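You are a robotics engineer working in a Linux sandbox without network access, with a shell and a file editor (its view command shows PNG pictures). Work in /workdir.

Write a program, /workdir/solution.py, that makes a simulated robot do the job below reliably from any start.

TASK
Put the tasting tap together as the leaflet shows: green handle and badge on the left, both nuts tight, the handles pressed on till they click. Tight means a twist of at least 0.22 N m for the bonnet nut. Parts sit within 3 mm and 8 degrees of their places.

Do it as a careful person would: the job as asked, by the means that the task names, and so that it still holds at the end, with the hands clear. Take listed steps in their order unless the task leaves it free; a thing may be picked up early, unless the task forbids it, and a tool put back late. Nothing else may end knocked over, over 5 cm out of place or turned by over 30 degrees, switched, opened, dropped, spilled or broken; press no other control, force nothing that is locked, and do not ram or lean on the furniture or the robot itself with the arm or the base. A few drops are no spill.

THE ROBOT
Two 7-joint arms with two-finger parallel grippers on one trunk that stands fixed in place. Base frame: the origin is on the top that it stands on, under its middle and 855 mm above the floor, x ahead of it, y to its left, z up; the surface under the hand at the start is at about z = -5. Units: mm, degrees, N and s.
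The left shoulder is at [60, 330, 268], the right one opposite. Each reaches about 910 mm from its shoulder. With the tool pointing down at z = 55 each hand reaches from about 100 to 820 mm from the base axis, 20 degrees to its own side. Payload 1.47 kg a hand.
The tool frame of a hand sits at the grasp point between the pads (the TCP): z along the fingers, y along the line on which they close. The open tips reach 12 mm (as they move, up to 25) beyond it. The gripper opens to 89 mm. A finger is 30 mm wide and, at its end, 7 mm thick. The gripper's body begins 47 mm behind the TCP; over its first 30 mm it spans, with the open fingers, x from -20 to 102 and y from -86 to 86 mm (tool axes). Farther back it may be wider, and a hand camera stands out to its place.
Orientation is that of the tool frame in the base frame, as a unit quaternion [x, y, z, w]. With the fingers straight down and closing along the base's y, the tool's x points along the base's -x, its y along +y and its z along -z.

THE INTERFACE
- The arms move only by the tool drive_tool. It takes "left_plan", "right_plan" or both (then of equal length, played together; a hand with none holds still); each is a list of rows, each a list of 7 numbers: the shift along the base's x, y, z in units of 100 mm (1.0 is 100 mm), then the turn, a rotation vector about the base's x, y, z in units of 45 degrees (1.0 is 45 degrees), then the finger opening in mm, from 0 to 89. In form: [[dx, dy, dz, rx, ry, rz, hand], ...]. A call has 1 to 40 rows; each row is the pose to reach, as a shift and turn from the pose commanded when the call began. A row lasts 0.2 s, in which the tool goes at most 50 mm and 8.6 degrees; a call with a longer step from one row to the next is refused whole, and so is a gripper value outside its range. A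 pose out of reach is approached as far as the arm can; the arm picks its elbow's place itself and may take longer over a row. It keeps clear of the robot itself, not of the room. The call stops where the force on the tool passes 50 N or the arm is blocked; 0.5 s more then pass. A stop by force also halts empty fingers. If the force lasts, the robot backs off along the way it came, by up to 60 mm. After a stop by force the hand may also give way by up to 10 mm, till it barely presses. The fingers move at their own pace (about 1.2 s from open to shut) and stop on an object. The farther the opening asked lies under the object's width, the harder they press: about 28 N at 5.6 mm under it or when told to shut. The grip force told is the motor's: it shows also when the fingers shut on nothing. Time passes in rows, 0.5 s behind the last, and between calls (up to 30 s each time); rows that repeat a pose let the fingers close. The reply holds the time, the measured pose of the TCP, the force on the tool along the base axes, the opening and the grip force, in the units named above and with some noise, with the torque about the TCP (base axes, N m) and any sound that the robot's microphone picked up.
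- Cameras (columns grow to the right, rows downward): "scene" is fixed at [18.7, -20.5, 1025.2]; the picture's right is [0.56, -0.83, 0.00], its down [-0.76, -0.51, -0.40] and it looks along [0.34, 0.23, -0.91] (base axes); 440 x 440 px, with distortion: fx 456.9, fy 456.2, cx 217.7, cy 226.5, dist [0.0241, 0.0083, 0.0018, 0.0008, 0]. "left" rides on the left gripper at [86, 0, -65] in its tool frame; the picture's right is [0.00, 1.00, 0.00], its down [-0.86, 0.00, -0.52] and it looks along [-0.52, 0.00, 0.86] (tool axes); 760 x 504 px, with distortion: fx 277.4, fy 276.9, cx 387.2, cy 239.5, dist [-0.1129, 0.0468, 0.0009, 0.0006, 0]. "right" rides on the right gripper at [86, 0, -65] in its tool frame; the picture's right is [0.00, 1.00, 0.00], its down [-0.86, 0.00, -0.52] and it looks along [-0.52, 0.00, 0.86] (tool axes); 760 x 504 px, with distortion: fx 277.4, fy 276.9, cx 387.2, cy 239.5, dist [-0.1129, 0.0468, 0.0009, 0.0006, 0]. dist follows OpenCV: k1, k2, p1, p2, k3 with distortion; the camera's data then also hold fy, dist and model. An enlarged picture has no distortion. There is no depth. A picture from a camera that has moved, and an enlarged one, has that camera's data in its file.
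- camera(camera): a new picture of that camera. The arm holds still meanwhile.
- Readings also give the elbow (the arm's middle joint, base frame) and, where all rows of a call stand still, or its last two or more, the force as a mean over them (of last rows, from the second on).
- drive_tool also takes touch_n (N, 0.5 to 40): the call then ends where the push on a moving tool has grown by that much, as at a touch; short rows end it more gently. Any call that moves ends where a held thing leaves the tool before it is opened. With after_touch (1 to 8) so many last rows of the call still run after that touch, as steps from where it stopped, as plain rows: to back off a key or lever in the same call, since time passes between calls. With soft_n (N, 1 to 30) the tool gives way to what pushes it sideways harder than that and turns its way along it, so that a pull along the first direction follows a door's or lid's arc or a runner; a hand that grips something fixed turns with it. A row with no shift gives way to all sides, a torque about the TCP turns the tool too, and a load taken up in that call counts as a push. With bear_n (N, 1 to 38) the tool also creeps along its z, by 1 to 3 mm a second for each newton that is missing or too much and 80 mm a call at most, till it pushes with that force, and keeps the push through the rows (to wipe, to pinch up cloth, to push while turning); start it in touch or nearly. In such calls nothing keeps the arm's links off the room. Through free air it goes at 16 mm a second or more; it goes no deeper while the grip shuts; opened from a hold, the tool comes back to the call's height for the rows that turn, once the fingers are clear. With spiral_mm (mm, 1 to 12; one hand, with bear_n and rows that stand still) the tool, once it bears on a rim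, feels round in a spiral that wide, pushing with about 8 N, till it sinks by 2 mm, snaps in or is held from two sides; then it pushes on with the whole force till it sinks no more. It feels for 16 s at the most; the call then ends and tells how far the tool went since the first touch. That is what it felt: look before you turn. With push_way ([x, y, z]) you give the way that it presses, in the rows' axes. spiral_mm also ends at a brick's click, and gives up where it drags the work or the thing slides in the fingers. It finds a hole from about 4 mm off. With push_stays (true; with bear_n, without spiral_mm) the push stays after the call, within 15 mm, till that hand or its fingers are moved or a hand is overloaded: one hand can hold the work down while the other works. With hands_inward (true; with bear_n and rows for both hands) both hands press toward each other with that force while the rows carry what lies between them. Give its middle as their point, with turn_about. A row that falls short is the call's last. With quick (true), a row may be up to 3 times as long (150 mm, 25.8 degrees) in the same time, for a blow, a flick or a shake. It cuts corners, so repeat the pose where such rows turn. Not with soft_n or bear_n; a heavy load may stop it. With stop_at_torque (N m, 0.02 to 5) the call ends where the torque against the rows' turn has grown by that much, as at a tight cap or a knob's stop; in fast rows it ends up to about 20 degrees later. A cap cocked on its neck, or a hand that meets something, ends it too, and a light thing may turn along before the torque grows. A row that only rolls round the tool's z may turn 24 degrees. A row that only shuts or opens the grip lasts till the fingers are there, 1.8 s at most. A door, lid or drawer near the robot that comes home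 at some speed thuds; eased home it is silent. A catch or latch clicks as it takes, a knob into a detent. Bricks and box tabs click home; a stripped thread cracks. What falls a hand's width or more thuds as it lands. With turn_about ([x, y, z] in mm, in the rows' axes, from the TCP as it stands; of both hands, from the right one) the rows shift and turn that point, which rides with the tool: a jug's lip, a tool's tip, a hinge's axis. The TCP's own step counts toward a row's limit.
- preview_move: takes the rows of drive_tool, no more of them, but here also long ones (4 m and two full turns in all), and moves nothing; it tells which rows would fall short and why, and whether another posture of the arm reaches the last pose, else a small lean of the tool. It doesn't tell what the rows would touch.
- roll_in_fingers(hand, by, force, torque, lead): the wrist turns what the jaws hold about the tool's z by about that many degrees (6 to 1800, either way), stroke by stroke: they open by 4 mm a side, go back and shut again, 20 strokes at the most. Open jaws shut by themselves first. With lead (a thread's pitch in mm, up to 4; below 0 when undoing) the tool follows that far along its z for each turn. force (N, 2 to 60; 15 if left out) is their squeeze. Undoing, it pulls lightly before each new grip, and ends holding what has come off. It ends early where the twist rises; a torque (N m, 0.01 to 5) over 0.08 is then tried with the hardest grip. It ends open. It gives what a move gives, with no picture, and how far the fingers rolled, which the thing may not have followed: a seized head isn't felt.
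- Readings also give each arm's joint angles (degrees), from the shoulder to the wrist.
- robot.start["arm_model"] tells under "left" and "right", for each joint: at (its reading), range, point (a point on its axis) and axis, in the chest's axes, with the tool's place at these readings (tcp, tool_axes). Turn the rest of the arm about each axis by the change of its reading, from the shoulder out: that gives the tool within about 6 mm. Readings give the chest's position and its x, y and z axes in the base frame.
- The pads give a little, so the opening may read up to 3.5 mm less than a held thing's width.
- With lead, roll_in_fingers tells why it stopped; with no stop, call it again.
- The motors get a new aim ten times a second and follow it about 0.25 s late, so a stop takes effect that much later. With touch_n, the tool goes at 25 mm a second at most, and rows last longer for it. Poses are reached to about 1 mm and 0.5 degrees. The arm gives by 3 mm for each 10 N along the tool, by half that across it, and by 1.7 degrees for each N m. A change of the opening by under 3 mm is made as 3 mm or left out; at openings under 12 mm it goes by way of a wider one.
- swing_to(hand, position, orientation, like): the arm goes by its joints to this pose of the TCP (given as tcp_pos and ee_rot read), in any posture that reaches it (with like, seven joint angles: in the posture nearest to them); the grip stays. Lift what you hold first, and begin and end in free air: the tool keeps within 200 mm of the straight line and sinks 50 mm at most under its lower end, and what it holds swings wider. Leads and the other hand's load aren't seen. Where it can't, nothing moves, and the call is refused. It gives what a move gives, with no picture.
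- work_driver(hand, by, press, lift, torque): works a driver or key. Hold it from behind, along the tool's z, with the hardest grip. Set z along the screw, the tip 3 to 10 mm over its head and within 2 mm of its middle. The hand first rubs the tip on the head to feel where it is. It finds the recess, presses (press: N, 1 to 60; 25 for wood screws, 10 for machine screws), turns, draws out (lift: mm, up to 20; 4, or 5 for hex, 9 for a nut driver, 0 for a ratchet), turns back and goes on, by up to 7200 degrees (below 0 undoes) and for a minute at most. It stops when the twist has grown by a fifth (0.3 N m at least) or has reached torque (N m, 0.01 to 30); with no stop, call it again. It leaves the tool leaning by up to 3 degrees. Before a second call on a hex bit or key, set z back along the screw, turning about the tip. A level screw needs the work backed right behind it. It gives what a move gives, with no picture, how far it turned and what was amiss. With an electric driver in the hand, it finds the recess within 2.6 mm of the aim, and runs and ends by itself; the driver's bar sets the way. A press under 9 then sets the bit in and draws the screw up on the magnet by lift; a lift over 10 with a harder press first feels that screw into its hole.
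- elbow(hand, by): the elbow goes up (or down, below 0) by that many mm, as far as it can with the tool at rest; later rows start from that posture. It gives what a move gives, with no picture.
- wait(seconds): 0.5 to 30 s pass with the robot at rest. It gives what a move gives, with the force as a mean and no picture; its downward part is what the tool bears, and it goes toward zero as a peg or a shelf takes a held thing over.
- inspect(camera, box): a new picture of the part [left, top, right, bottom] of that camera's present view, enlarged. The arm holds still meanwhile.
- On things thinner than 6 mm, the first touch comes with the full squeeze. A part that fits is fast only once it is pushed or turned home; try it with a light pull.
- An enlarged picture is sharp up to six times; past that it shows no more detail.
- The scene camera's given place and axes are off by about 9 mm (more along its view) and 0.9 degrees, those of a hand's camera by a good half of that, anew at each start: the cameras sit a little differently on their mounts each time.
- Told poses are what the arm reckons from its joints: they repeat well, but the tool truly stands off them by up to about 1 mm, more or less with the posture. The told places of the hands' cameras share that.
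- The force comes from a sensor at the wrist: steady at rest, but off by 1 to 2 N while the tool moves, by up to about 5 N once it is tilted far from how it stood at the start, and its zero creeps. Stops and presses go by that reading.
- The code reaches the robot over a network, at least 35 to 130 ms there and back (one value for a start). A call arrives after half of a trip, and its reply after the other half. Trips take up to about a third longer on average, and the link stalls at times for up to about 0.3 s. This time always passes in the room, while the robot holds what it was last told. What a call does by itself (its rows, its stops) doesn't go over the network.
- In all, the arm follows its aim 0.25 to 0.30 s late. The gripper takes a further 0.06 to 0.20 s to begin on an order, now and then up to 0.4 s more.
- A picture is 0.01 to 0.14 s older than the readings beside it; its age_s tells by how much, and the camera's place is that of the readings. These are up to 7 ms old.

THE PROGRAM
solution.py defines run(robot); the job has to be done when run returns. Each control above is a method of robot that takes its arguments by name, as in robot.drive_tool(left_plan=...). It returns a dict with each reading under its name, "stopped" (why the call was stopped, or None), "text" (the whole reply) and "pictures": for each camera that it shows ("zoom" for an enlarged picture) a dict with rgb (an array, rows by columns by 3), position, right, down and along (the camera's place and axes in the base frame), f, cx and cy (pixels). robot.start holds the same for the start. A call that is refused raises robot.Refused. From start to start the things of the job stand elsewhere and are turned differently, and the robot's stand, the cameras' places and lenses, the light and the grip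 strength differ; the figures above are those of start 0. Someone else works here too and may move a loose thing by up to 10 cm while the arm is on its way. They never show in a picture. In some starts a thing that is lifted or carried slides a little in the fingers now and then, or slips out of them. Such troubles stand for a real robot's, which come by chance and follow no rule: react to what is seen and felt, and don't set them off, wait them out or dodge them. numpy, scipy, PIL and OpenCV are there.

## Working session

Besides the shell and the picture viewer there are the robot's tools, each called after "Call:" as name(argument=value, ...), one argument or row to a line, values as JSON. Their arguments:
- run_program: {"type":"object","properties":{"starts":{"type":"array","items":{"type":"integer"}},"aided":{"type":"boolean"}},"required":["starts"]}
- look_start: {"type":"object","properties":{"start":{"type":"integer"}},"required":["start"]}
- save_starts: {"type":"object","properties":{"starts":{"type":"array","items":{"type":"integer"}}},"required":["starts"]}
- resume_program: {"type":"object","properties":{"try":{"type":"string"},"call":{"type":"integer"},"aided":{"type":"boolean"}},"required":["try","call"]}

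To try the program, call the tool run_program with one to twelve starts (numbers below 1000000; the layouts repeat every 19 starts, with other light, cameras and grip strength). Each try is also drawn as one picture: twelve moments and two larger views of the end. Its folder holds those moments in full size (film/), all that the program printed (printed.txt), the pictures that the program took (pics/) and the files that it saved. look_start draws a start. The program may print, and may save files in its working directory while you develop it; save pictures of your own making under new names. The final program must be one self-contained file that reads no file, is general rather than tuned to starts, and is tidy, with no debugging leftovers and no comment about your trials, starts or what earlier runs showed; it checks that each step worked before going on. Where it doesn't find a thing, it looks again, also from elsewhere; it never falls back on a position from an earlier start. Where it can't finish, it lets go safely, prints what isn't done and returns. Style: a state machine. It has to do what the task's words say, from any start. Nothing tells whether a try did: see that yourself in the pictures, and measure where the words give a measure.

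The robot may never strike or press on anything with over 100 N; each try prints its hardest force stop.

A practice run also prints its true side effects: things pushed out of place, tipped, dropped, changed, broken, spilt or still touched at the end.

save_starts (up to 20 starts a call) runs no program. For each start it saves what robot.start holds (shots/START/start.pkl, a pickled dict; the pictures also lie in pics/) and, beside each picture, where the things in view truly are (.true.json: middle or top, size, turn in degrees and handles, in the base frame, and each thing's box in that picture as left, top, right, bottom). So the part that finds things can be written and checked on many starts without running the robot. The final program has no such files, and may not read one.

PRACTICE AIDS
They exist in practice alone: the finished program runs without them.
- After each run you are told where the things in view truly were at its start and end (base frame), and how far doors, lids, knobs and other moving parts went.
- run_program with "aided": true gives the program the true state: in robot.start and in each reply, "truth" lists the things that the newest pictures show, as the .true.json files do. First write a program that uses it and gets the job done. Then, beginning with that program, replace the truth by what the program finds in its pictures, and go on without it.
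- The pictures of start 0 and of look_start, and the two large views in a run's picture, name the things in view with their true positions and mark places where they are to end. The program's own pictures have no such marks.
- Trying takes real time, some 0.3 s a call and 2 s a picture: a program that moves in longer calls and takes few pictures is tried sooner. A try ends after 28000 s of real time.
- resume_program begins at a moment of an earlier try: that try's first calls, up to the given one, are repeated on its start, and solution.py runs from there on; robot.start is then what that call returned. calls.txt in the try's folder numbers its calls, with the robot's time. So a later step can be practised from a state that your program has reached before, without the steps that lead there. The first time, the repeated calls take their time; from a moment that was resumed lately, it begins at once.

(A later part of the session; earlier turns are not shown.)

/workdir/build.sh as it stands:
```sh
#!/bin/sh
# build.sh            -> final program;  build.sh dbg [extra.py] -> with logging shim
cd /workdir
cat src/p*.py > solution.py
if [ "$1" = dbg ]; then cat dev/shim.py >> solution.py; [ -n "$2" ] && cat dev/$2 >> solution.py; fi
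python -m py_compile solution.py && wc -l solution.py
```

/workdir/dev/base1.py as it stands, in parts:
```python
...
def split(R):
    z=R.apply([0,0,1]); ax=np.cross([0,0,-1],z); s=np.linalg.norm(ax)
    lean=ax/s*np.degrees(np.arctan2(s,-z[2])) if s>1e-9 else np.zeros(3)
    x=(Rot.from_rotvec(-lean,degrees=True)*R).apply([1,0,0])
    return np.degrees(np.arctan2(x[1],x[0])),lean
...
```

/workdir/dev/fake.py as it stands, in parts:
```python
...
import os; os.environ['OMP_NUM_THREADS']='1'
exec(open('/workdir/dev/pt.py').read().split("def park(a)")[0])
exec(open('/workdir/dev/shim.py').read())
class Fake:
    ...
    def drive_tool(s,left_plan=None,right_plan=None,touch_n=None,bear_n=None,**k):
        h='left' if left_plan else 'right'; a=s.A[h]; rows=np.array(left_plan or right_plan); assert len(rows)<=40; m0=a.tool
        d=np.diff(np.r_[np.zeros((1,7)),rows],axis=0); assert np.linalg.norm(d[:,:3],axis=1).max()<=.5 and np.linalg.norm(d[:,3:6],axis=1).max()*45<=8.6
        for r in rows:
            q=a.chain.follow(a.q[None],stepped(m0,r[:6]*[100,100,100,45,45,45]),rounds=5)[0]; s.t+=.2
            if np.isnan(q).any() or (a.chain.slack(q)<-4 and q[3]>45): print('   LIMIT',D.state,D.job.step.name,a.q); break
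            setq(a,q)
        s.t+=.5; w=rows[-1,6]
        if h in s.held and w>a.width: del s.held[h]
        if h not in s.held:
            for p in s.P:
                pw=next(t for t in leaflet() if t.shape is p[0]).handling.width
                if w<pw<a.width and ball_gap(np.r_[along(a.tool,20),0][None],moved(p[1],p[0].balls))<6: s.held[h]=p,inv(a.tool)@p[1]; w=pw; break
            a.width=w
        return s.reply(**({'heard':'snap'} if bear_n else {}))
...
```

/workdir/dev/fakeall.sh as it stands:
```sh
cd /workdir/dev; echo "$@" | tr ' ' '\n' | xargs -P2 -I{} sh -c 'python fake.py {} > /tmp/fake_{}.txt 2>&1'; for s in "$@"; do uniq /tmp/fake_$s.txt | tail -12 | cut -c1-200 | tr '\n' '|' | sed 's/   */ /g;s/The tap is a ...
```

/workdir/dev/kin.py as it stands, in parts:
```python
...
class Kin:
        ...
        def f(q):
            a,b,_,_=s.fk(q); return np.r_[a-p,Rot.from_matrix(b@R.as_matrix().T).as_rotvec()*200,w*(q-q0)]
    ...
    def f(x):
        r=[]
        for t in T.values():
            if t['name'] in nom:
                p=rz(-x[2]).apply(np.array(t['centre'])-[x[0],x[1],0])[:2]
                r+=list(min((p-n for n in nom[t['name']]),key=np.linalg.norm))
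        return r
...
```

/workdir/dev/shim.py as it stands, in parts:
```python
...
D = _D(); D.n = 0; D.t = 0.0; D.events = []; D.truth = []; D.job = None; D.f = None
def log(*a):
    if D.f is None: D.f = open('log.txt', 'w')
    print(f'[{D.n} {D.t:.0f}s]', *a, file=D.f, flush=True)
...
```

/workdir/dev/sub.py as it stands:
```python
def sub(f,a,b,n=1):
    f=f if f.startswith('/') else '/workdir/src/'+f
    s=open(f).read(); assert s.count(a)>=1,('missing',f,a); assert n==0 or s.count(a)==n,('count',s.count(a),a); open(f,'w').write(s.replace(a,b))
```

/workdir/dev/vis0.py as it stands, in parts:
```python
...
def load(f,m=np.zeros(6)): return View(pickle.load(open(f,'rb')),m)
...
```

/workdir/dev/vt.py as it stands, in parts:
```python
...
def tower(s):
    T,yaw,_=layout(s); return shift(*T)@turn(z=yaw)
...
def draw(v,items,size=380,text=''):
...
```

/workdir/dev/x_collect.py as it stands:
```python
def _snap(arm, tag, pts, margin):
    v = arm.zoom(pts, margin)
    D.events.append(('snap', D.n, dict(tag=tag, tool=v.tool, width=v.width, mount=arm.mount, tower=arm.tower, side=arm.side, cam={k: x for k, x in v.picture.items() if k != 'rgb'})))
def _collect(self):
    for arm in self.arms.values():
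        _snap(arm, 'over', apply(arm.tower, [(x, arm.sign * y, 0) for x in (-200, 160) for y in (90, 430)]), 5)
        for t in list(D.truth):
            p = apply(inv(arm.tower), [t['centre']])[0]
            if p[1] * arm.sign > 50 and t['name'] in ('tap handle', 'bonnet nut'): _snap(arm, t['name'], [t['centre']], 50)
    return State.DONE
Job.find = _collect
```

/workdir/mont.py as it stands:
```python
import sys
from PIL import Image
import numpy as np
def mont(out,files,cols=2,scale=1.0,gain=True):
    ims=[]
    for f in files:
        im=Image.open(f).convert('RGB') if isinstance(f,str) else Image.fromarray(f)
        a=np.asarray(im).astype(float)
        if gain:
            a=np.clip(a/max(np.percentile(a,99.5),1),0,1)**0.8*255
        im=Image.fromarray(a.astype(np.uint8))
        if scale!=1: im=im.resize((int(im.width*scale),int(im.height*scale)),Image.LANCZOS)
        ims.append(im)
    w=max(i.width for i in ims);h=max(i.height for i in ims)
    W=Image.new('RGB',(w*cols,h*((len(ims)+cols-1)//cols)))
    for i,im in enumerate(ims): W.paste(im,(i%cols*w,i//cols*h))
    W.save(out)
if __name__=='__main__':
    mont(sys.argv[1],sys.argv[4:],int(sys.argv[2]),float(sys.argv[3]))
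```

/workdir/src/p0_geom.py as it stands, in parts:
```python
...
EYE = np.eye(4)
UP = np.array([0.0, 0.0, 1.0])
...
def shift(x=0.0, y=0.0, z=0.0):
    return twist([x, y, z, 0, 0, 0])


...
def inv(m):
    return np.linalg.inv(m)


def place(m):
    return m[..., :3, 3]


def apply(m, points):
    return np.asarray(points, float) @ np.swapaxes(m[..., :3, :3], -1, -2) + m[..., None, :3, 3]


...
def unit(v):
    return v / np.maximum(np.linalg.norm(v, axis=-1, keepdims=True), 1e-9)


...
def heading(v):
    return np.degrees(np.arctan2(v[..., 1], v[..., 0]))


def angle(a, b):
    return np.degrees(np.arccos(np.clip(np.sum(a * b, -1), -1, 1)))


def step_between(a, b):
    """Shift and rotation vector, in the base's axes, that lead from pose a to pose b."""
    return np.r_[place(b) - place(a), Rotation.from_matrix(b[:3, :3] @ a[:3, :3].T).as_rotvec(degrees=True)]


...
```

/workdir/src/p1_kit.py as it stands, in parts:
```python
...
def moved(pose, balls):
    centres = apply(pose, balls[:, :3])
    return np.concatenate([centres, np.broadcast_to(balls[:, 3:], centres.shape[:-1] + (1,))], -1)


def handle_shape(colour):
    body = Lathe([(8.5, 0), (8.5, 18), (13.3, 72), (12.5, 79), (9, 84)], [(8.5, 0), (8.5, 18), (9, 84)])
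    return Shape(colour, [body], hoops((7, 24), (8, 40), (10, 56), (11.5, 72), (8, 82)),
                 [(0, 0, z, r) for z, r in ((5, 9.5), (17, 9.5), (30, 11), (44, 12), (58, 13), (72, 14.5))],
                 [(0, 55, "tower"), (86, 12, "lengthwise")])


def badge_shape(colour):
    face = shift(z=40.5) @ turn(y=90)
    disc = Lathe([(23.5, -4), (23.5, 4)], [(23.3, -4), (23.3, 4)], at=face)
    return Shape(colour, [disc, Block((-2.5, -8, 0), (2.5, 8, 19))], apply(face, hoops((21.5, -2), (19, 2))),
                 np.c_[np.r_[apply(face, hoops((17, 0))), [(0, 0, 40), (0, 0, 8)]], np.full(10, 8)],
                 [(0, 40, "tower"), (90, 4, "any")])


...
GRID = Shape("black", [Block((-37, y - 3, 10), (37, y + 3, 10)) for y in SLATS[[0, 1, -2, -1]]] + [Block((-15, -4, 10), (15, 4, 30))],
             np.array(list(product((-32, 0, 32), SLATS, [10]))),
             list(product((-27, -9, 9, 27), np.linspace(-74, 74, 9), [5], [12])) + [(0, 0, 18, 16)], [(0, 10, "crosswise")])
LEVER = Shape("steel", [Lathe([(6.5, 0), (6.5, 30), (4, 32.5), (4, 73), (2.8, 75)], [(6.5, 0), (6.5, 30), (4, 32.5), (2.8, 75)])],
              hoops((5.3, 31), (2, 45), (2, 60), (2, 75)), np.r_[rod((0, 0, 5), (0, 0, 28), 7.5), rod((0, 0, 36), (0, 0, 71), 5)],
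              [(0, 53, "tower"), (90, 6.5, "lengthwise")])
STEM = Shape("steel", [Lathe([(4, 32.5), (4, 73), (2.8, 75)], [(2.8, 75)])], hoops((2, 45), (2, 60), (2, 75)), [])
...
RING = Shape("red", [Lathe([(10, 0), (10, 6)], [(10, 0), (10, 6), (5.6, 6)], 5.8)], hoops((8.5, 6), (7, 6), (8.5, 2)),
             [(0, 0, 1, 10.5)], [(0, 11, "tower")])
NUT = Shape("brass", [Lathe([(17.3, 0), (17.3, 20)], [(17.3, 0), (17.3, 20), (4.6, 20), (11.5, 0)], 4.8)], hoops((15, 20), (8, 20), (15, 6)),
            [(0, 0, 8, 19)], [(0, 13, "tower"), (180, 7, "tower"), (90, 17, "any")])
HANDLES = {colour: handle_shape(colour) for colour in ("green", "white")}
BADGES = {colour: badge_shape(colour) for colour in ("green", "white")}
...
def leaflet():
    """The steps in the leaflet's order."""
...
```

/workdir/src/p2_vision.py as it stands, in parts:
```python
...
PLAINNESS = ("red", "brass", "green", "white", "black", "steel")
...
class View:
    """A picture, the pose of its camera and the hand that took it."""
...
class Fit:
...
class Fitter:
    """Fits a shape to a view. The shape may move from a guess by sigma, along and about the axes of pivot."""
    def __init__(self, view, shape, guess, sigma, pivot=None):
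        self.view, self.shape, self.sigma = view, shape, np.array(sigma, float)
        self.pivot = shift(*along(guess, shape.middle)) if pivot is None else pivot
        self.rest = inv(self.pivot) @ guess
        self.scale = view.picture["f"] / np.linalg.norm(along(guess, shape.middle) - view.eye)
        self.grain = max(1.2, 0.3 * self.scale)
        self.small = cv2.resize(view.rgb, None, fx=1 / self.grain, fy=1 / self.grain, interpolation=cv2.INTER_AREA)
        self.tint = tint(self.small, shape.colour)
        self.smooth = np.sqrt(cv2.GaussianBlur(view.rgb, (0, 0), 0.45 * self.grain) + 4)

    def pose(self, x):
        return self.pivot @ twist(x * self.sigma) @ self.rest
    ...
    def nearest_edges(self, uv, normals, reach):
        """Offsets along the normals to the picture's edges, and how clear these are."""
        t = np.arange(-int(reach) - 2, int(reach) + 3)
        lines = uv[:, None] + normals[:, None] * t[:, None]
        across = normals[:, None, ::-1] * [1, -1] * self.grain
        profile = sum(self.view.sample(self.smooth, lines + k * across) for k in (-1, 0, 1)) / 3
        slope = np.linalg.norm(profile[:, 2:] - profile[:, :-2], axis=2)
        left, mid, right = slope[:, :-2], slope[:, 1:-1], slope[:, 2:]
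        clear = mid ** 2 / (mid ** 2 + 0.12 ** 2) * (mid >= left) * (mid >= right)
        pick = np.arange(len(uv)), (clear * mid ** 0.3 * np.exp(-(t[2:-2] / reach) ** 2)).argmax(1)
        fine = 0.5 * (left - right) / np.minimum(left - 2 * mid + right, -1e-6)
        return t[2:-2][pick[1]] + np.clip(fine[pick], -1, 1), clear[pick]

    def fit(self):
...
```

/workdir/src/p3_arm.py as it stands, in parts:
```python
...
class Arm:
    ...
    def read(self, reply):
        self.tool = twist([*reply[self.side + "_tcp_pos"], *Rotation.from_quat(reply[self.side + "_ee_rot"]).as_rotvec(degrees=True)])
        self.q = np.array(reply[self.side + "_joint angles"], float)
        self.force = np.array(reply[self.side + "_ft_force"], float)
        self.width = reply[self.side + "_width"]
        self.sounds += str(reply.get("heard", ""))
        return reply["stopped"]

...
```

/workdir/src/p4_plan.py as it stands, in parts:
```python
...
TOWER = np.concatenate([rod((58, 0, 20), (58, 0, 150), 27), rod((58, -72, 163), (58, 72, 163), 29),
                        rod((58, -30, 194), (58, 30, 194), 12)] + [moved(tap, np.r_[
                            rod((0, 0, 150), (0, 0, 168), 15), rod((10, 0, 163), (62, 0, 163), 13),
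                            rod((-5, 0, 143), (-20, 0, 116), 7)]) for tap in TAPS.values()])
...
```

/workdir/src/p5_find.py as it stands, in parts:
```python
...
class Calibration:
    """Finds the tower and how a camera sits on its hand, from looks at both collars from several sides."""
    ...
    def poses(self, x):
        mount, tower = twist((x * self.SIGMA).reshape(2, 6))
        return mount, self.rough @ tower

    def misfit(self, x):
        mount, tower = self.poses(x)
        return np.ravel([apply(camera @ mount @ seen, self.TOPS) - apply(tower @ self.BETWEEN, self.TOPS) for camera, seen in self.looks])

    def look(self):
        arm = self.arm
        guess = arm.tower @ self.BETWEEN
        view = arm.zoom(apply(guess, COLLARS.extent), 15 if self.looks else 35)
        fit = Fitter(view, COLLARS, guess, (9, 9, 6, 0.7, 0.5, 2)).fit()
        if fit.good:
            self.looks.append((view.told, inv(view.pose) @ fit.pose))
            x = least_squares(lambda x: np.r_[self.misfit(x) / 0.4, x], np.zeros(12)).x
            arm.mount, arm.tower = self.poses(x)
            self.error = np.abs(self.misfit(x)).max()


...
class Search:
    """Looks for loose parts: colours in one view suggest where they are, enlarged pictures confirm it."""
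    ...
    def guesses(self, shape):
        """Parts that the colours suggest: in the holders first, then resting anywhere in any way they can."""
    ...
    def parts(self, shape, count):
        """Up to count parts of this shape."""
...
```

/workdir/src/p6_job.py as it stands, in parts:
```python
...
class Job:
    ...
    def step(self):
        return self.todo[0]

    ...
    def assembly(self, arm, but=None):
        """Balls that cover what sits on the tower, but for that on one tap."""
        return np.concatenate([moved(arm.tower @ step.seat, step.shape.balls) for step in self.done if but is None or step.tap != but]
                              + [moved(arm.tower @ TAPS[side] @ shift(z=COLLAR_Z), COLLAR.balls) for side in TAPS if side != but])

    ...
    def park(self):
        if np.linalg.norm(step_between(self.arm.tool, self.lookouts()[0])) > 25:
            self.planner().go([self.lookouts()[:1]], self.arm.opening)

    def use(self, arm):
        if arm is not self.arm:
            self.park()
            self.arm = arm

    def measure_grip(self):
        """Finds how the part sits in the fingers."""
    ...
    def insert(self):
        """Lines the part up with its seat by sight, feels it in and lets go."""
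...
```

```bash
cd /workdir && python - <<'E'
import sys; sys.path.insert(0,'/workdir/dev')
from sub import sub
sub('/workdir/dev/fake.py',"if h in s.held and w>a.width: del s.held[h]","""if h in s.held and w>a.width:
            p=s.held.pop(h)[0]; m=s.T@D.job.step.seat@shift(z=D.job.step.handling.proud)
            if np.linalg.norm(place(m)-place(p[1]))<4: p[1]=m""")
E
sh dev/fakeall.sh 0 9 7 15 2 4; ./build.sh dbg x_collect.py
```

```text
0: APPROACH: the drip grid is out of reach|APPROACH: the drip grid is out of reach|Not done: drip grid, left lever, right lever, left seal ring, right seal ring, left bonnet nut, right bonnet nut, green badge, white badge, green handle, white handle| robot 160 s, cpu 163 s, calls 147|
9: APPROACH: the white handle is out of reach|APPROACH: the white handle is out of reach|Not done: white handle| robot 582 s, cpu 46 s, calls 307|
7: APPROACH: the drip grid is out of reach|APPROACH: the drip grid is out of reach|Not done: drip grid, left lever, right lever, left seal ring, right seal ring, left bonnet nut, right bonnet nut, green badge, white badge, green handle, white handle| robot 147 s, cpu 166 s, calls 131|
15: APPROACH: the green handle is out of reach|APPROACH: the green handle is out of reach|Not done: green handle, white handle| robot 536 s, cpu 39 s, calls 273|
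 LIMIT grasp drip grid [ -71.1 -3.6 72.4 143.3 -172.9 -23.9 -3.8]|GRASP: something is in the way of the drip grid| LIMIT grasp drip grid [ -71.1 -3.6 72.4 143.3 -172.9 -23.9 -3.8]|GRASP: something is in the way of the drip grid| LIMIT grasp drip grid [ -71.1 -3.6 72.4 143.3 -172.9 -23.9 -3.8]|GRASP: something is in the way of the drip grid| LIMIT grasp drip grid [ -71.1 -3.6 72.4 143.3 -172.9 -23.9 -3.8]|GRASP: something is in the way of the drip grid| LIMIT grasp drip grid [ -71.1 -3.6 72.4 143.3 -172.9 -23.9 -3.8]|GRASP: something is in the way of the drip grid|Not done: drip grid, left lever, right lever, left seal ring, right seal ring, left bonnet nut, right bonnet nut, green badge, white badge, green handle, white handle| robot 321 s, cpu 26 s, calls 219|
4: OK| robot 570 s, cpu 43 s, calls 298|
1453 solution.py
```

Call:
run_program(
  starts=[9],
  aided=true,
)

```text
start 9: the program ran to its end; ended at 61 s after 37 calls; force stops 0; side effects: none; picture: runs/018_start9/film.png
truly, at the start (base frame, mm): drip grid middle [451.0, 237.0, 24.0], turned -97.0 degrees; tap lever middle [358.0, 304.0, 46.0], turned -97.0 degrees; seal ring middle [274.0, 315.0, 24.0], turned -97.0 degrees; tap badge middle [390.0, -239.0, 41.0], turned -97.0 degrees; tap lever middle [347.0, 215.0, 46.0], turned -97.0 degrees; seal ring middle [263.0, 226.0, 24.0], turned -97.0 degrees; tap badge middle [400.0, -155.0, 41.0], turned -97.0 degrees; bonnet nut middle [207.0, -130.0, 19.0], turned -97.0 degrees; tap handle middle [326.0, -246.0, 20.0], turned 8.0 degrees; bonnet nut middle [197.0, -279.0, 19.0], turned -110.0 degrees; tap handle middle [313.0, -116.0, 20.0], turned 18.0 degrees; tap tower middle [333.0, 25.0, 111.0], turned -97.0 degrees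; crown cap middle [399.0, -450.0, 273.0], turned -59.0 degrees; crown cap middle [301.0, -446.0, 273.0], turned -83.0 degrees; tap leaflet middle [609.0, 176.0, 132.0], turned -97.0 degrees; blue work board middle [328.0, 26.0, 17.0], turned -97.0 degrees
truly, at the end (base frame, mm): drip grid middle [451.0, 237.0, 24.0], turned -97.0 degrees; tap lever middle [358.0, 304.0, 46.0], turned -97.0 degrees; seal ring middle [274.0, 315.0, 24.0], turned -97.0 degrees; tap badge middle [390.0, -239.0, 41.0], turned -97.0 degrees; tap lever middle [347.0, 215.0, 46.0], turned -97.0 degrees; seal ring middle [263.0, 226.0, 24.0], turned -97.0 degrees; tap badge middle [400.0, -155.0, 41.0], turned -97.0 degrees; bonnet nut middle [207.0, -130.0, 19.0], turned -97.0 degrees; tap handle middle [326.0, -246.0, 20.0], turned 8.0 degrees; bonnet nut middle [197.0, -279.0, 19.0], turned -110.0 degrees; tap handle middle [313.0, -116.0, 20.0], turned 18.0 degrees; tap tower middle [333.0, 25.0, 111.0], turned -97.0 degrees; crown cap middle [301.0, -446.0, 273.0], turned -83.0 degrees; crown cap middle [399.0, -450.0, 273.0], turned -59.0 degrees; blue work board middle [328.0, 26.0, 17.0], turned -97.0 degrees; crown cap middle [312.0, -582.0, 273.0], turned -105.0 degrees
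truly, parts that move: right curtain slides from 0 (shut) to 806 (open) mm: 644.6 at the start, 644.6 to 644.6 on the way, 644.6 at the end
```

```bash
cd /workdir && cat $(ls -d runs/*_start9 | tail -1)/log.txt | sed 's/head pan.*//' | cut -c1-200
```

```text
[0 0s] STATE survey drip grid
[4 2s]     drive r (62.5,-100.0,415.5 tilt 0.0@-128 x@-173) q [  43  -12   -5   98   -1   94 -142] F [0. 0. 0.] w 40.0   
[5 8s]     swing r (19.5,-279.9,399.8 tilt 0.2@-176 x@-90) q [ 15 -38   0 121   0  97 112] F [-0.1  0.2 -0.2] w 40.0  dq 0 
[6 10s]     drive l (-8.3,167.7,401.4 tilt 0.1@-83 x@-173) q [  48  -30  -14  114   -7   95 -145] F [-0.2  0.  -0.2] w 40.0   
[7 15s]     swing l (20.0,250.1,400.3 tilt 0.1@-42 x@90) q [  8 -27   2 113   1  94  93] F [ 0.   0.1 -0.2] w 40.0  dq 3 
[9 15s] STATE calibrate drip grid
[10 22s]     swing r (-29.9,0.3,286.7 tilt 0.3@117 x@175) q [  55  -10    1  117    0   73 -113] F [-0.2  0.  -0.1] w 40.0  dq 1 
[11 22s]   fit COLLARS (-34.1,-0.1,182.3 tilt 0.6@12 x@-1) moved [-4.1 -0.1  6.3] e0.92 c0.96
[12 27s]     swing r (-29.9,-54.6,269.4 tilt 35.1@-90 x@-84) q [ 41 -39   2 153  35  43 114] F [-0.7 -0.2 -0.1] w 40.0  dq 2 
[13 27s]   fit COLLARS (-21.1,5.2,173.6 tilt 0.4@-44 x@0) moved [ 8.9  5.2 -2.4] e0.93 c0.85
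[14 30s]     swing r (-69.6,-16.0,277.2 tilt 27.0@-158 x@-13) q [ 70 -27   0 140 -27  55 100] F [-0.6 -0.1  0. ] w 40.0  dq 1 
[15 30s]   fit COLLARS (-29.6,-1.5,176.0 tilt 0.5@-62 x@-0) moved [ 0.4 -1.5 -0. ] e0.94 c0.96
[16 32s]     swing r (-46.2,32.7,279.9 tilt 22.2@117 x@-44) q [ 65   9   3  96 -15  92 121] F [-0.2 -0.3  0.3] w 40.0  dq 3 
[17 32s]   fit COLLARS (-29.5,0.5,177.4 tilt 0.8@-93 x@-0) moved [0.5 0.5 1.4] e0.88 c1.00
[18 37s]     swing r (-77.2,-16.4,272.8 tilt 31.7@-161 x@-154) q [  73  -28    0  141  -34   55 -107] F [-0.3 -0.3  0.1] w 40.0  dq 1 
[19 37s]   fit COLLARS (-30.4,-0.7,175.9 tilt 0.7@-3 x@1) moved [-0.4 -0.7 -0.1] e0.92 c0.89
[19 37s] STATE calibrate drip grid
[20 43s]     swing r (19.9,-280.1,400.1 tilt 0.2@-178 x@-90) q [ 14 -37   1 119   1  98 112] F [-0.2  0.1 -0.2] w 40.0  dq 2 
[21 48s]     swing l (-29.9,-0.3,287.0 tilt 0.2@-40 x@-175) q [  31  -18   18  124    6   73 -134] F [-0.2  0.2 -0.3] w 40.0  dq 3 
[22 48s]   fit COLLARS (-36.0,1.8,185.9 tilt 0.7@-3 x@-1) moved [-6.   1.8  9.9] e0.90 c0.99
[23 54s]     swing l (-30.0,54.2,269.6 tilt 35.0@90 x@84) q [ 26 -38   1 149  39  62  88] F [0.  0.4 0. ] w 40.0  dq 1 
[24 54s]   fit COLLARS (-27.8,10.1,171.2 tilt 0.5@20 x@-0) moved [ 2.2 10.1 -4.8] e0.92 c0.73
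[25 55s]     swing l (-70.0,15.8,276.1 tilt 27.0@158 x@28) q [ 37 -48  21 154   6  48  69] F [-0.4  0.8 -0.2] w 40.0  dq 1 
[26 55s]   fit COLLARS (-28.7,1.3,175.8 tilt 0.8@90 x@0) moved [ 1.3  1.3 -0.2] e0.93 c1.00
[27 57s]     swing l (-46.1,-32.3,280.2 tilt 22.3@-116 x@44) q [ 64  -6   3 114 -18  85 108] F [-0.4  0.6 -0.1] w 40.0  dq 3 
[28 57s]   fit COLLARS (-29.9,0.2,176.6 tilt 0.8@85 x@0) moved [0.1 0.2 0.6] e0.82 c1.00
[29 60s]     swing l (-77.1,16.2,302.9 tilt 31.7@162 x@121) q [ 12 -65  39 151  33  57 148] F [-0.1  1.4  0.3] w 40.0  dq 1 
[30 61s]     drive l (-77.2,15.8,273.0 tilt 31.6@161 x@120) q [ 13 -65  42 156  36  53 148] F [-0.3  1.1  0. ] w 40.0   
[31 61s]   fit COLLARS (-30.1,0.4,176.1 tilt 1.2@9 x@-1) moved [-0.1  0.4  0.1] e0.90 c0.90
[31 61s] STATE find drip grid
[37 61s] right mount [4.65, 3.83, 2.17, 0.33, 0.44, -0.38] tower [332.49, 25.21, 9.51, 0.0, -0.0, -6.64]
[37 61s] left mount [4.23, 4.38, 7.95, 0.47, -0.31, 0.34] tower [333.0, 24.87, 8.34, -0.0, 0.0, -7.64]
[37 61s] END real 66 cpu 5
```

```bash
cd /workdir && cat > dev/ev.py <<'E'
exec(open('/workdir/dev/vt.py').read())
import os
def rundir(s): return s if isinstance(s,str) and '/' in s else f'/workdir/runs/{s}' if isinstance(s,str) else sorted(glob.glob(f'/workdir/runs/*_start{s}'))[-1]
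def events(s): return pickle.load(open(rundir(s)+'/events.pkl','rb'))
def SH(n): return HANDLES[n[7:]] if n.startswith('HANDLE_') else BADGES[n[6:]] if n.startswith('BADGE_') else globals()[n]
def eview(s,e,mount=None):
    d=e[2]; p=dict(d['cam']); p['rgb']=cv2.imread(glob.glob(rundir(s)+f'/pics/{e[1]:03d}_*.png')[0])[...,::-1]
    return View(p,d['mount'] if mount is None else mount,d['tool'],d['width'])
def rel(T,m):
    r=inv(T)@m; return f'({r[0,3]:.1f},{r[1,3]:.1f},{r[2,3]:.1f} tilt {angle(r[:3,2],UP):.1f}@{heading(r[:3,2]):.0f})'
def showfits(s,ns,size=330,cols=5,refit=False):
    ims=[]
    for e in events(s):
        if e[0]=='fit' and (ns(e) if callable(ns) else e[1] in ns):
            d=e[2]; v=eview(s,e); f=Fitter(v,SH(d['shape']),d['guess'],d['sigma'],d['pivot']).fit() if refit else Fit(d['pose'],d['edges'],d['colour'])
            ims.append(draw(v,[(SH(d['shape']),f.pose)],size,f"{e[1]} {d['state']} {d['shape']} e{f.edges:.2f} c{f.colour:.2f}"))
    mont('/tmp/a.png',ims,min(cols,len(ims)),1,False)
E
python - <<'E'
exec(open('/workdir/dev/ev.py').read())
import time
E=events(9); ims=[]; fits=[]
for e in E:
    if e[0]=='snap' and e[2]['tag']=='over':
        v=eview(9,e); T=e[2]['tower']
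        class A: tower=T; zoom=lambda p,m:v
        t=time.time(); S=Search(A,v,moved(T,TOWER)); shapes=[s.shape for s in leaflet()]
        for sh in sorted(dict.fromkeys(shapes),key=lambda s:PLAINNESS.index(s.colour)):
            g=S.guesses(sh); P=S.parts(sh,shapes.count(sh)); print(sh.colour,len(g),[rel(T,p.pose) for p in P],round(time.time()-t,1))
        ims.append(v.picture['rgb'][::-1,::-1].copy())
mont('/tmp/a.png',ims,2,1)
E
```

```text
Traceback (most recent call last):
  File "<stdin>", line 10, in <module>
  File "/workdir/src/p5_find.py", line 111, in guesses
    turns = np.array([turn(z=a) @ turn(y=tilt) @ shift(z=-shape.middle) for a in headings])
                      ~~~~^^^^^
  File "/workdir/src/p0_geom.py", line 37, in turn
    return twist([0, 0, 0, x, y, z])
  File "/workdir/src/p0_geom.py", line 24, in twist
    v = np.asarray(v, float)
ValueError: could not convert string to float: 't'
```

View /tmp/a.png

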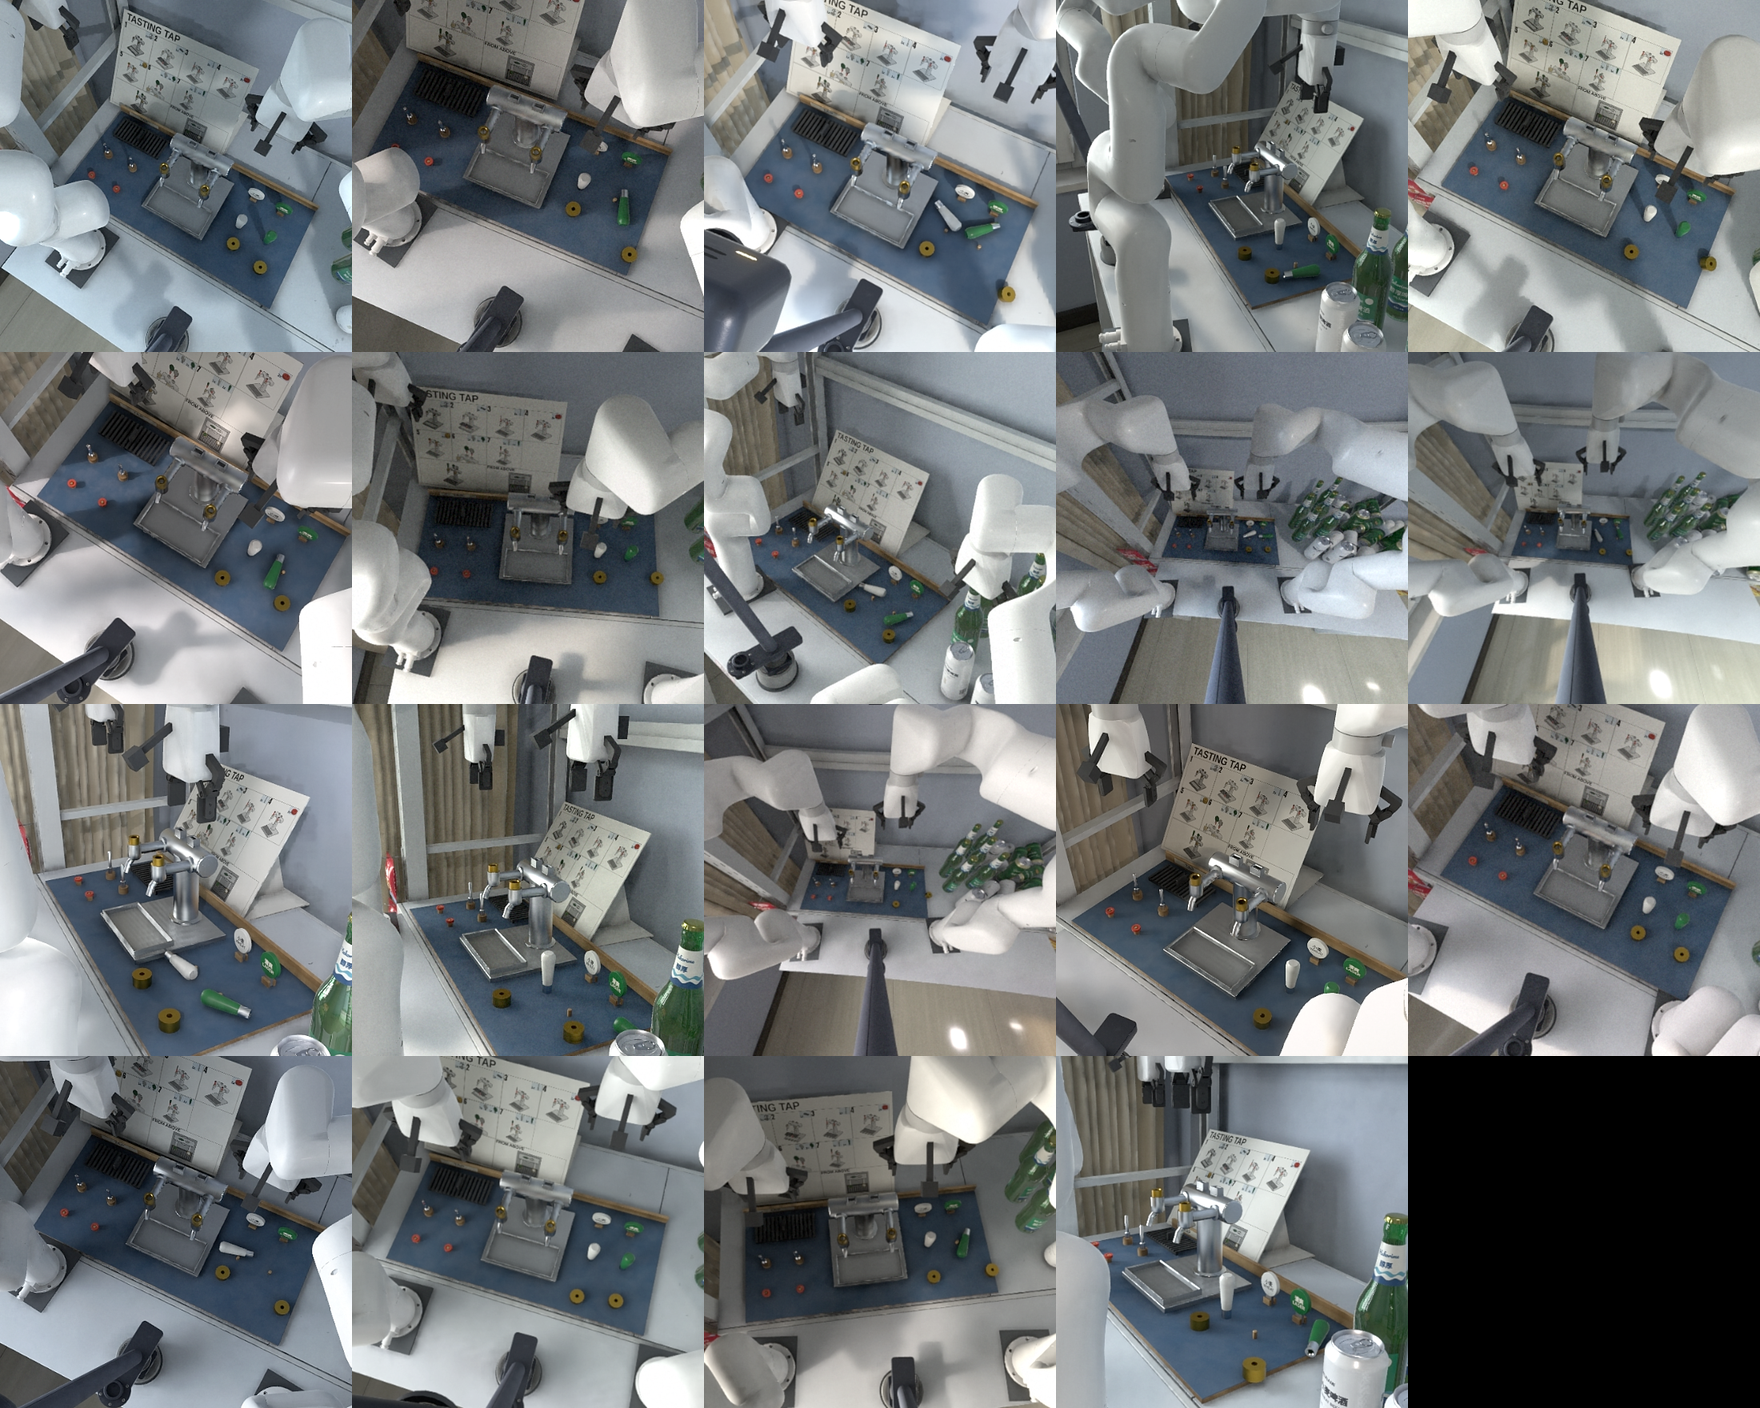

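```bash
cd /workdir && rm -f /tmp/a.png && cat > dev/ft.py <<'E'
exec(open('/workdir/dev/ev.py').read())
import time
ims=[]
for s in map(int,sys.argv[1:]):
  for e in events(s):
    if e[0]=='snap' and e[2]['tag']=='over':
        v=eview(s,e); T=e[2]['tower']
        class A: tower=T; zoom=lambda p,m:v
        t=time.time(); S=Search(A,v,moved(T,TOWER)); shapes=[x.shape for x in leaflet()]
        for sh in sorted(dict.fromkeys(shapes),key=lambda s:PLAINNESS.index(s.colour)):
            g=S.guesses(sh); P=S.parts(sh,shapes.count(sh))
            if g: print(s,sh.colour,len(g),[rel(T,p.pose) for p in P],round(time.time()-t,1))
        ims.append(v.picture['rgb'][::-1,::-1].copy())
mont('/tmp/a.png',ims,2,1)
E
python - <<'E'
import sys; sys.path.insert(0,'/workdir/dev')
from sub import sub
sub('p1_kit.py','[(0, 55, "tower"), (86, 12, "lengthwise")]','[(0, 55, [0]), (86, 12, range(0, 360, 10))]')
sub('p1_kit.py','[(0, 40, "tower"), (90, 4, "any")]','[(0, 40, range(-90, 90, 15)), (90, 4, range(0, 360, 61))]')
sub('p1_kit.py','[(0, 10, "crosswise")]','[(0, 10, range(-90, 90, 10))]')
sub('p1_kit.py','[(0, 53, "tower"), (90, 6.5, "lengthwise")]','[(0, 53, [0]), (90, 6.5, range(0, 360, 10))]')
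sub('p1_kit.py','[(0, 11, "tower")]','[(0, 4.7, [0])]')
sub('p1_kit.py','[(0, 13, "tower"), (180, 7, "tower"), (90, 17, "any")]','[(0, 15.3, [0]), (180, 4.7, [0]), (90, 17.3, range(0, 360, 15))]')
sub('p5_find.py','''        return np.ravel([apply(camera @ mount @ seen, self.TOPS) - apply(tower @ self.BETWEEN, self.TOPS) for camera, seen in self.looks])
''','''        misses = np.array([np.cross(apply(inv(camera @ mount) @ tower @ self.BETWEEN, self.TOPS), rays) for camera, rays in self.looks])
        return np.r_[misses.mean(1), 2 * (misses[:, 0] - misses[:, 1])].ravel()
''')
sub('p5_find.py','''(view.told, inv(view.pose) @ fit.pose)''','''(view.told, unit(apply(inv(view.pose) @ fit.pose, self.TOPS)))''')
exec(open('/workdir/dev/ev.py').read())
for side in('right','left'):
    E=[e for e in events(9) if e[0]=='fit' and e[2]['side']==side]
    class A: tower=E[0][2]['tower']
    c=Calibration(A)
    for e in E:
        v=eview(9,e); c.looks.append((v.told,unit(apply(inv(v.pose)@e[2]['pose'],c.TOPS))))
    r=least_squares(lambda x: np.r_[c.misfit(x) / 0.4, x], np.zeros(12)); print([step_between(EYE,m) for m in c.poses(r.x)],np.abs(c.misfit(r.x)).max(),np.sqrt(np.diag(inv(r.jac.T@r.jac)))*c.SIGMA)
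print(step_between(EYE,tower(9)))
E
python dev/ft.py 9
```

```text
9 brass 18 ['(-61.3,-219.4,20.3 tilt 94.5@176)', '(-19.6,-392.6,6.6 tilt 85.2@-180)'] 2.5
9 green 12 ['(-121.7,-300.7,-1.2 tilt 3.8@-74)'] 3.0
9 green 12 ['(-292.7,-121.2,-3.8 tilt 16.7@27)'] 3.6
9 white 12 ['(-101.6,-435.1,-9.8 tilt 7.2@92)'] 4.1
9 white 13 ['(-23.5,-315.2,-4.1 tilt 72.9@104)'] 5.2
9 black 6 ['(-239.1,-445.1,-9.6 tilt 16.6@107)'] 5.5
9 steel 12 ['(-224.7,-29.1,17.5 tilt 110.7@-91)', '(-233.9,-106.4,-4.7 tilt 83.5@-68)'] 7.8Traceback (most recent call last):
  File "<stdin>", line 20, in <module>
  File "<string>", line 7, in eview
IndexError: list index out of range
Traceback (most recent call last):
  File "/workdir/dev/ft.py", line 7, in <module>
    v=eview(s,e); T=e[2]['tower']
  File "<string>", line 7, in eview
IndexError: list index out of range
```

View /tmp/a.png

```text
The path /tmp/a.png does not exist. Please provide a valid path.
```

```bash
cd /workdir && ls runs/018_start9/pics/*.png | xargs -n1 basename | tr '\n' ' '; grep -E "inspect|camera" runs/018_start9/calls.txt | cut -d' ' -f1 | tr '\n' ' '
```

```text
000_left.png 000_right.png 000_scene.png 001_scene.png 002_right.png 003_left.png 010_right.png 011_left.png 014_zoom.png 017_zoom.png 019_zoom.png 021_zoom.png 024_zoom.png 029_zoom.png 032_zoom.png 034_zoom.png 036_zoom.png 040_zoom.png 041_zoom.png 042_zoom.png 043_zoom.png 044_zoom.png 045_zoom.png 046_zoom.png 1 2 3 8 9 11 13 15 17 19 22 24 26 28 31 32 33 34 35 36 37 
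```

```bash
cd /workdir && python - <<'E'
import sys; sys.path.insert(0,'/workdir/dev')
from sub import sub
sub('/workdir/dev/ev.py',"cv2.imread(glob.glob(rundir(s)+f'/pics/{e[1]:03d}_*.png')[0])","cv2.imread(picfile(s,e[1]))")
sub('/workdir/dev/ev.py',"def eview(","""def picfile(s,n):
    r=rundir(s); calls=[int(l.split()[0]) for l in open(r+'/calls.txt') if 'inspect' in l or 'camera' in l]
    return sorted(glob.glob(r+'/pics/*.png'),key=lambda f:int(os.path.basename(f).split('_')[0]))[3+calls.index(n)]
def eview(""")
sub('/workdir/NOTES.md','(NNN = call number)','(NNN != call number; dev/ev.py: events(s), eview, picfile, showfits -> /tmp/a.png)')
exec(open('/workdir/dev/ev.py').read())
for side in('right','left'):
    E=[e for e in events(9) if e[0]=='fit' and e[2]['side']==side]
    class A: tower=E[0][2]['tower']
    c=Calibration(A)
    for e in E:
        v=eview(9,e); c.looks.append((v.told,unit(apply(inv(v.pose)@e[2]['pose'],c.TOPS))))
    r=least_squares(lambda x: np.r_[c.misfit(x) / 0.4, x], np.zeros(12)); print([step_between(EYE,m) for m in c.poses(r.x)],np.abs(c.misfit(r.x)).max(),np.sqrt(np.diag(inv(r.jac.T@r.jac)))*c.SIGMA)
print(step_between(EYE,tower(9)))
E
python dev/ft.py 9
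```

```text
[array([ 6.12,  1.93,  3.59, -0.08, -0.08,  0.1 ]), array([332.73,  24.76,   8.51,  -0.  ,   0.  ,  -7.3 ])] 0.6411900063902749 [0.57 0.47 0.42 0.11 0.18 0.19 0.2  0.24 0.44 0.02 0.02 0.22]
[array([ 2.96,  2.28,  8.74, -0.07,  0.06,  0.28]), array([333.01,  25.04,   7.83,  -0.  ,   0.  ,  -7.46])] 0.5295031293565557 [0.53 0.5  0.42 0.12 0.17 0.2  0.2  0.25 0.43 0.02 0.02 0.23]
[332.82  25.2    9.     0.     0.    -7.29]
9 brass 10 ['(-104.8,-319.0,-3.0 tilt 12.8@-16)', '(-109.1,-171.0,-1.3 tilt 0.8@-58)'] 2.3
9 green 11 ['(86.3,-256.3,-0.4 tilt 0.2@72)'] 2.9
9 green 8 ['(64.8,-261.0,12.4 tilt 88.4@-165)'] 3.7
9 white 13 ['(86.0,-171.4,-0.3 tilt 0.3@-8)'] 4.3
9 white 13 ['(-36.0,-161.8,3.9 tilt 18.1@-66)'] 5.0
9 steel 12 ['(-130.6,-100.7,19.6 tilt 92.9@-0)', '(-81.1,-95.3,13.0 tilt 88.5@-5)'] 6.1
9 brass 17 ['(-106.2,-169.3,-0.7 tilt 1.4@114)', '(-95.4,-336.7,-14.8 tilt 1.3@98)'] 1.9
9 green 12 ['(11.9,-456.6,-8.5 tilt 3.8@51)'] 3.1
9 green 14 ['(34.3,-412.9,20.2 tilt 103.8@-74)'] 4.3
9 white 13 ['(22.6,-356.2,-12.0 tilt 4.3@84)'] 6.2
9 white 13 ['(-11.4,-256.5,0.2 tilt 0.9@25)'] 6.7
9 black 6 ['(115.7,177.6,-1.7 tilt 11.8@27)'] 7.0
9 steel 12 ['(19.1,-268.3,9.0 tilt 27.0@-88)', '(90.3,-284.1,4.4 tilt 12.2@-159)'] 9.1
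```

View /tmp/a.png

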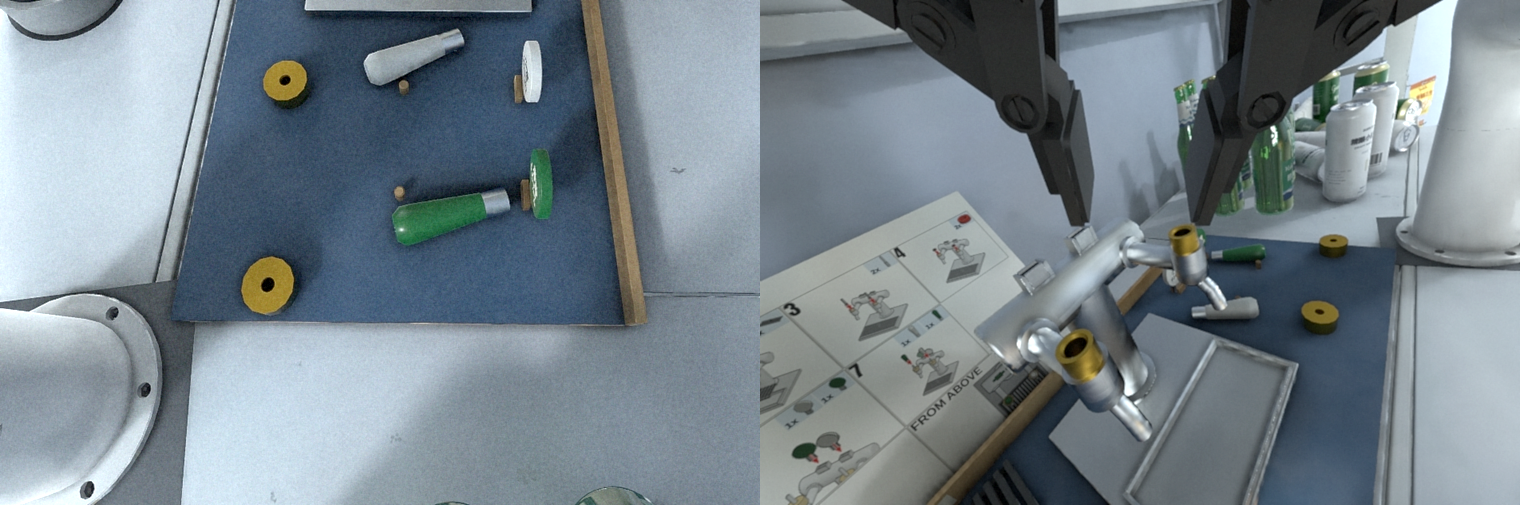

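```bash
cd /workdir && python - <<'E'
import sys; sys.path.insert(0,'/workdir/dev')
from sub import sub
sub('p2_vision.py','''0.45 * self.grain) + 4)
''','''0.45 * self.grain) + 4)
        self.noise = 0.08 + 2.5 * np.median(np.linalg.norm(self.smooth[::4, 2:] - self.smooth[::4, :-2], axis=2))
''')
sub('p2_vision.py','(mid ** 2 + 0.12 ** 2)','(mid ** 2 + self.noise ** 2)')
sub('/workdir/dev/x_collect.py','''    for arm in self.arms.values():
        _snap(arm, 'over', apply(arm.tower, [(x, arm.sign * y, 0) for x in (-200, 160) for y in (90, 430)]), 5)
''','''    self.park()
    for arm in self.arms.values():
        v = _snap(arm, 'over', apply(arm.tower, [(x, arm.sign * y, 0) for x in (-200, 160) for y in (50, 430)]), 5)
''')
sub('/workdir/dev/x_collect.py',"""if k != 'rgb'})))
""","""if k != 'rgb'})))
    return v
""")
sub('/workdir/dev/x_collect.py',"""in ('tap handle', 'bonnet nut'): _snap(arm, t['name'], [t['centre']], 50)
""","""in ('tap handle', 'bonnet nut'): _snap(arm, t['name'], [t['centre']], 50)
        S = Search(arm, v, np.r_[moved(arm.tower, TOWER), self.assembly(arm)]); shapes = [s.shape for s in leaflet()]
        for sh in sorted(dict.fromkeys(shapes), key=lambda s: PLAINNESS.index(s.colour)):
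            if (sh in (GRID, LEVER, RING)) == (arm.sign > 0): S.parts(sh, shapes.count(sh))
""")
exec(open('/workdir/dev/ev.py').read())
for e in events(9):
    if e[0]=='fit': d=e[2]; print(round(Fitter(eview(9,e),SH(d['shape']),d['guess'],d['sigma'],d['pivot']).fit().edges,2),end=' ')
E
python dev/ft.py 9 | head -6; ./build.sh dbg x_collect.py
```

```text
0.82 0.8 0.82 0.78 0.79 0.85 0.87 0.86 0.77 0.84 9 brass 10 ['(-104.8,-319.0,-3.0 tilt 12.8@-16)', '(-109.1,-171.0,-1.2 tilt 0.8@-60)'] 2.3
9 green 11 ['(86.4,-256.2,-0.3 tilt 0.2@105)'] 2.9
9 green 8 ['(64.8,-261.0,12.2 tilt 88.4@-165)'] 3.7
9 white 13 ['(86.1,-171.5,-0.2 tilt 0.1@15)'] 4.3
9 white 13 ['(-54.1,-97.1,17.7 tilt 83.6@1)'] 5.4
9 steel 12 ['(19.2,-98.2,17.8 tilt 90.7@-3)', '(-27.4,-93.7,9.5 tilt 81.8@-172)'] 7.0
1460 solution.py
```

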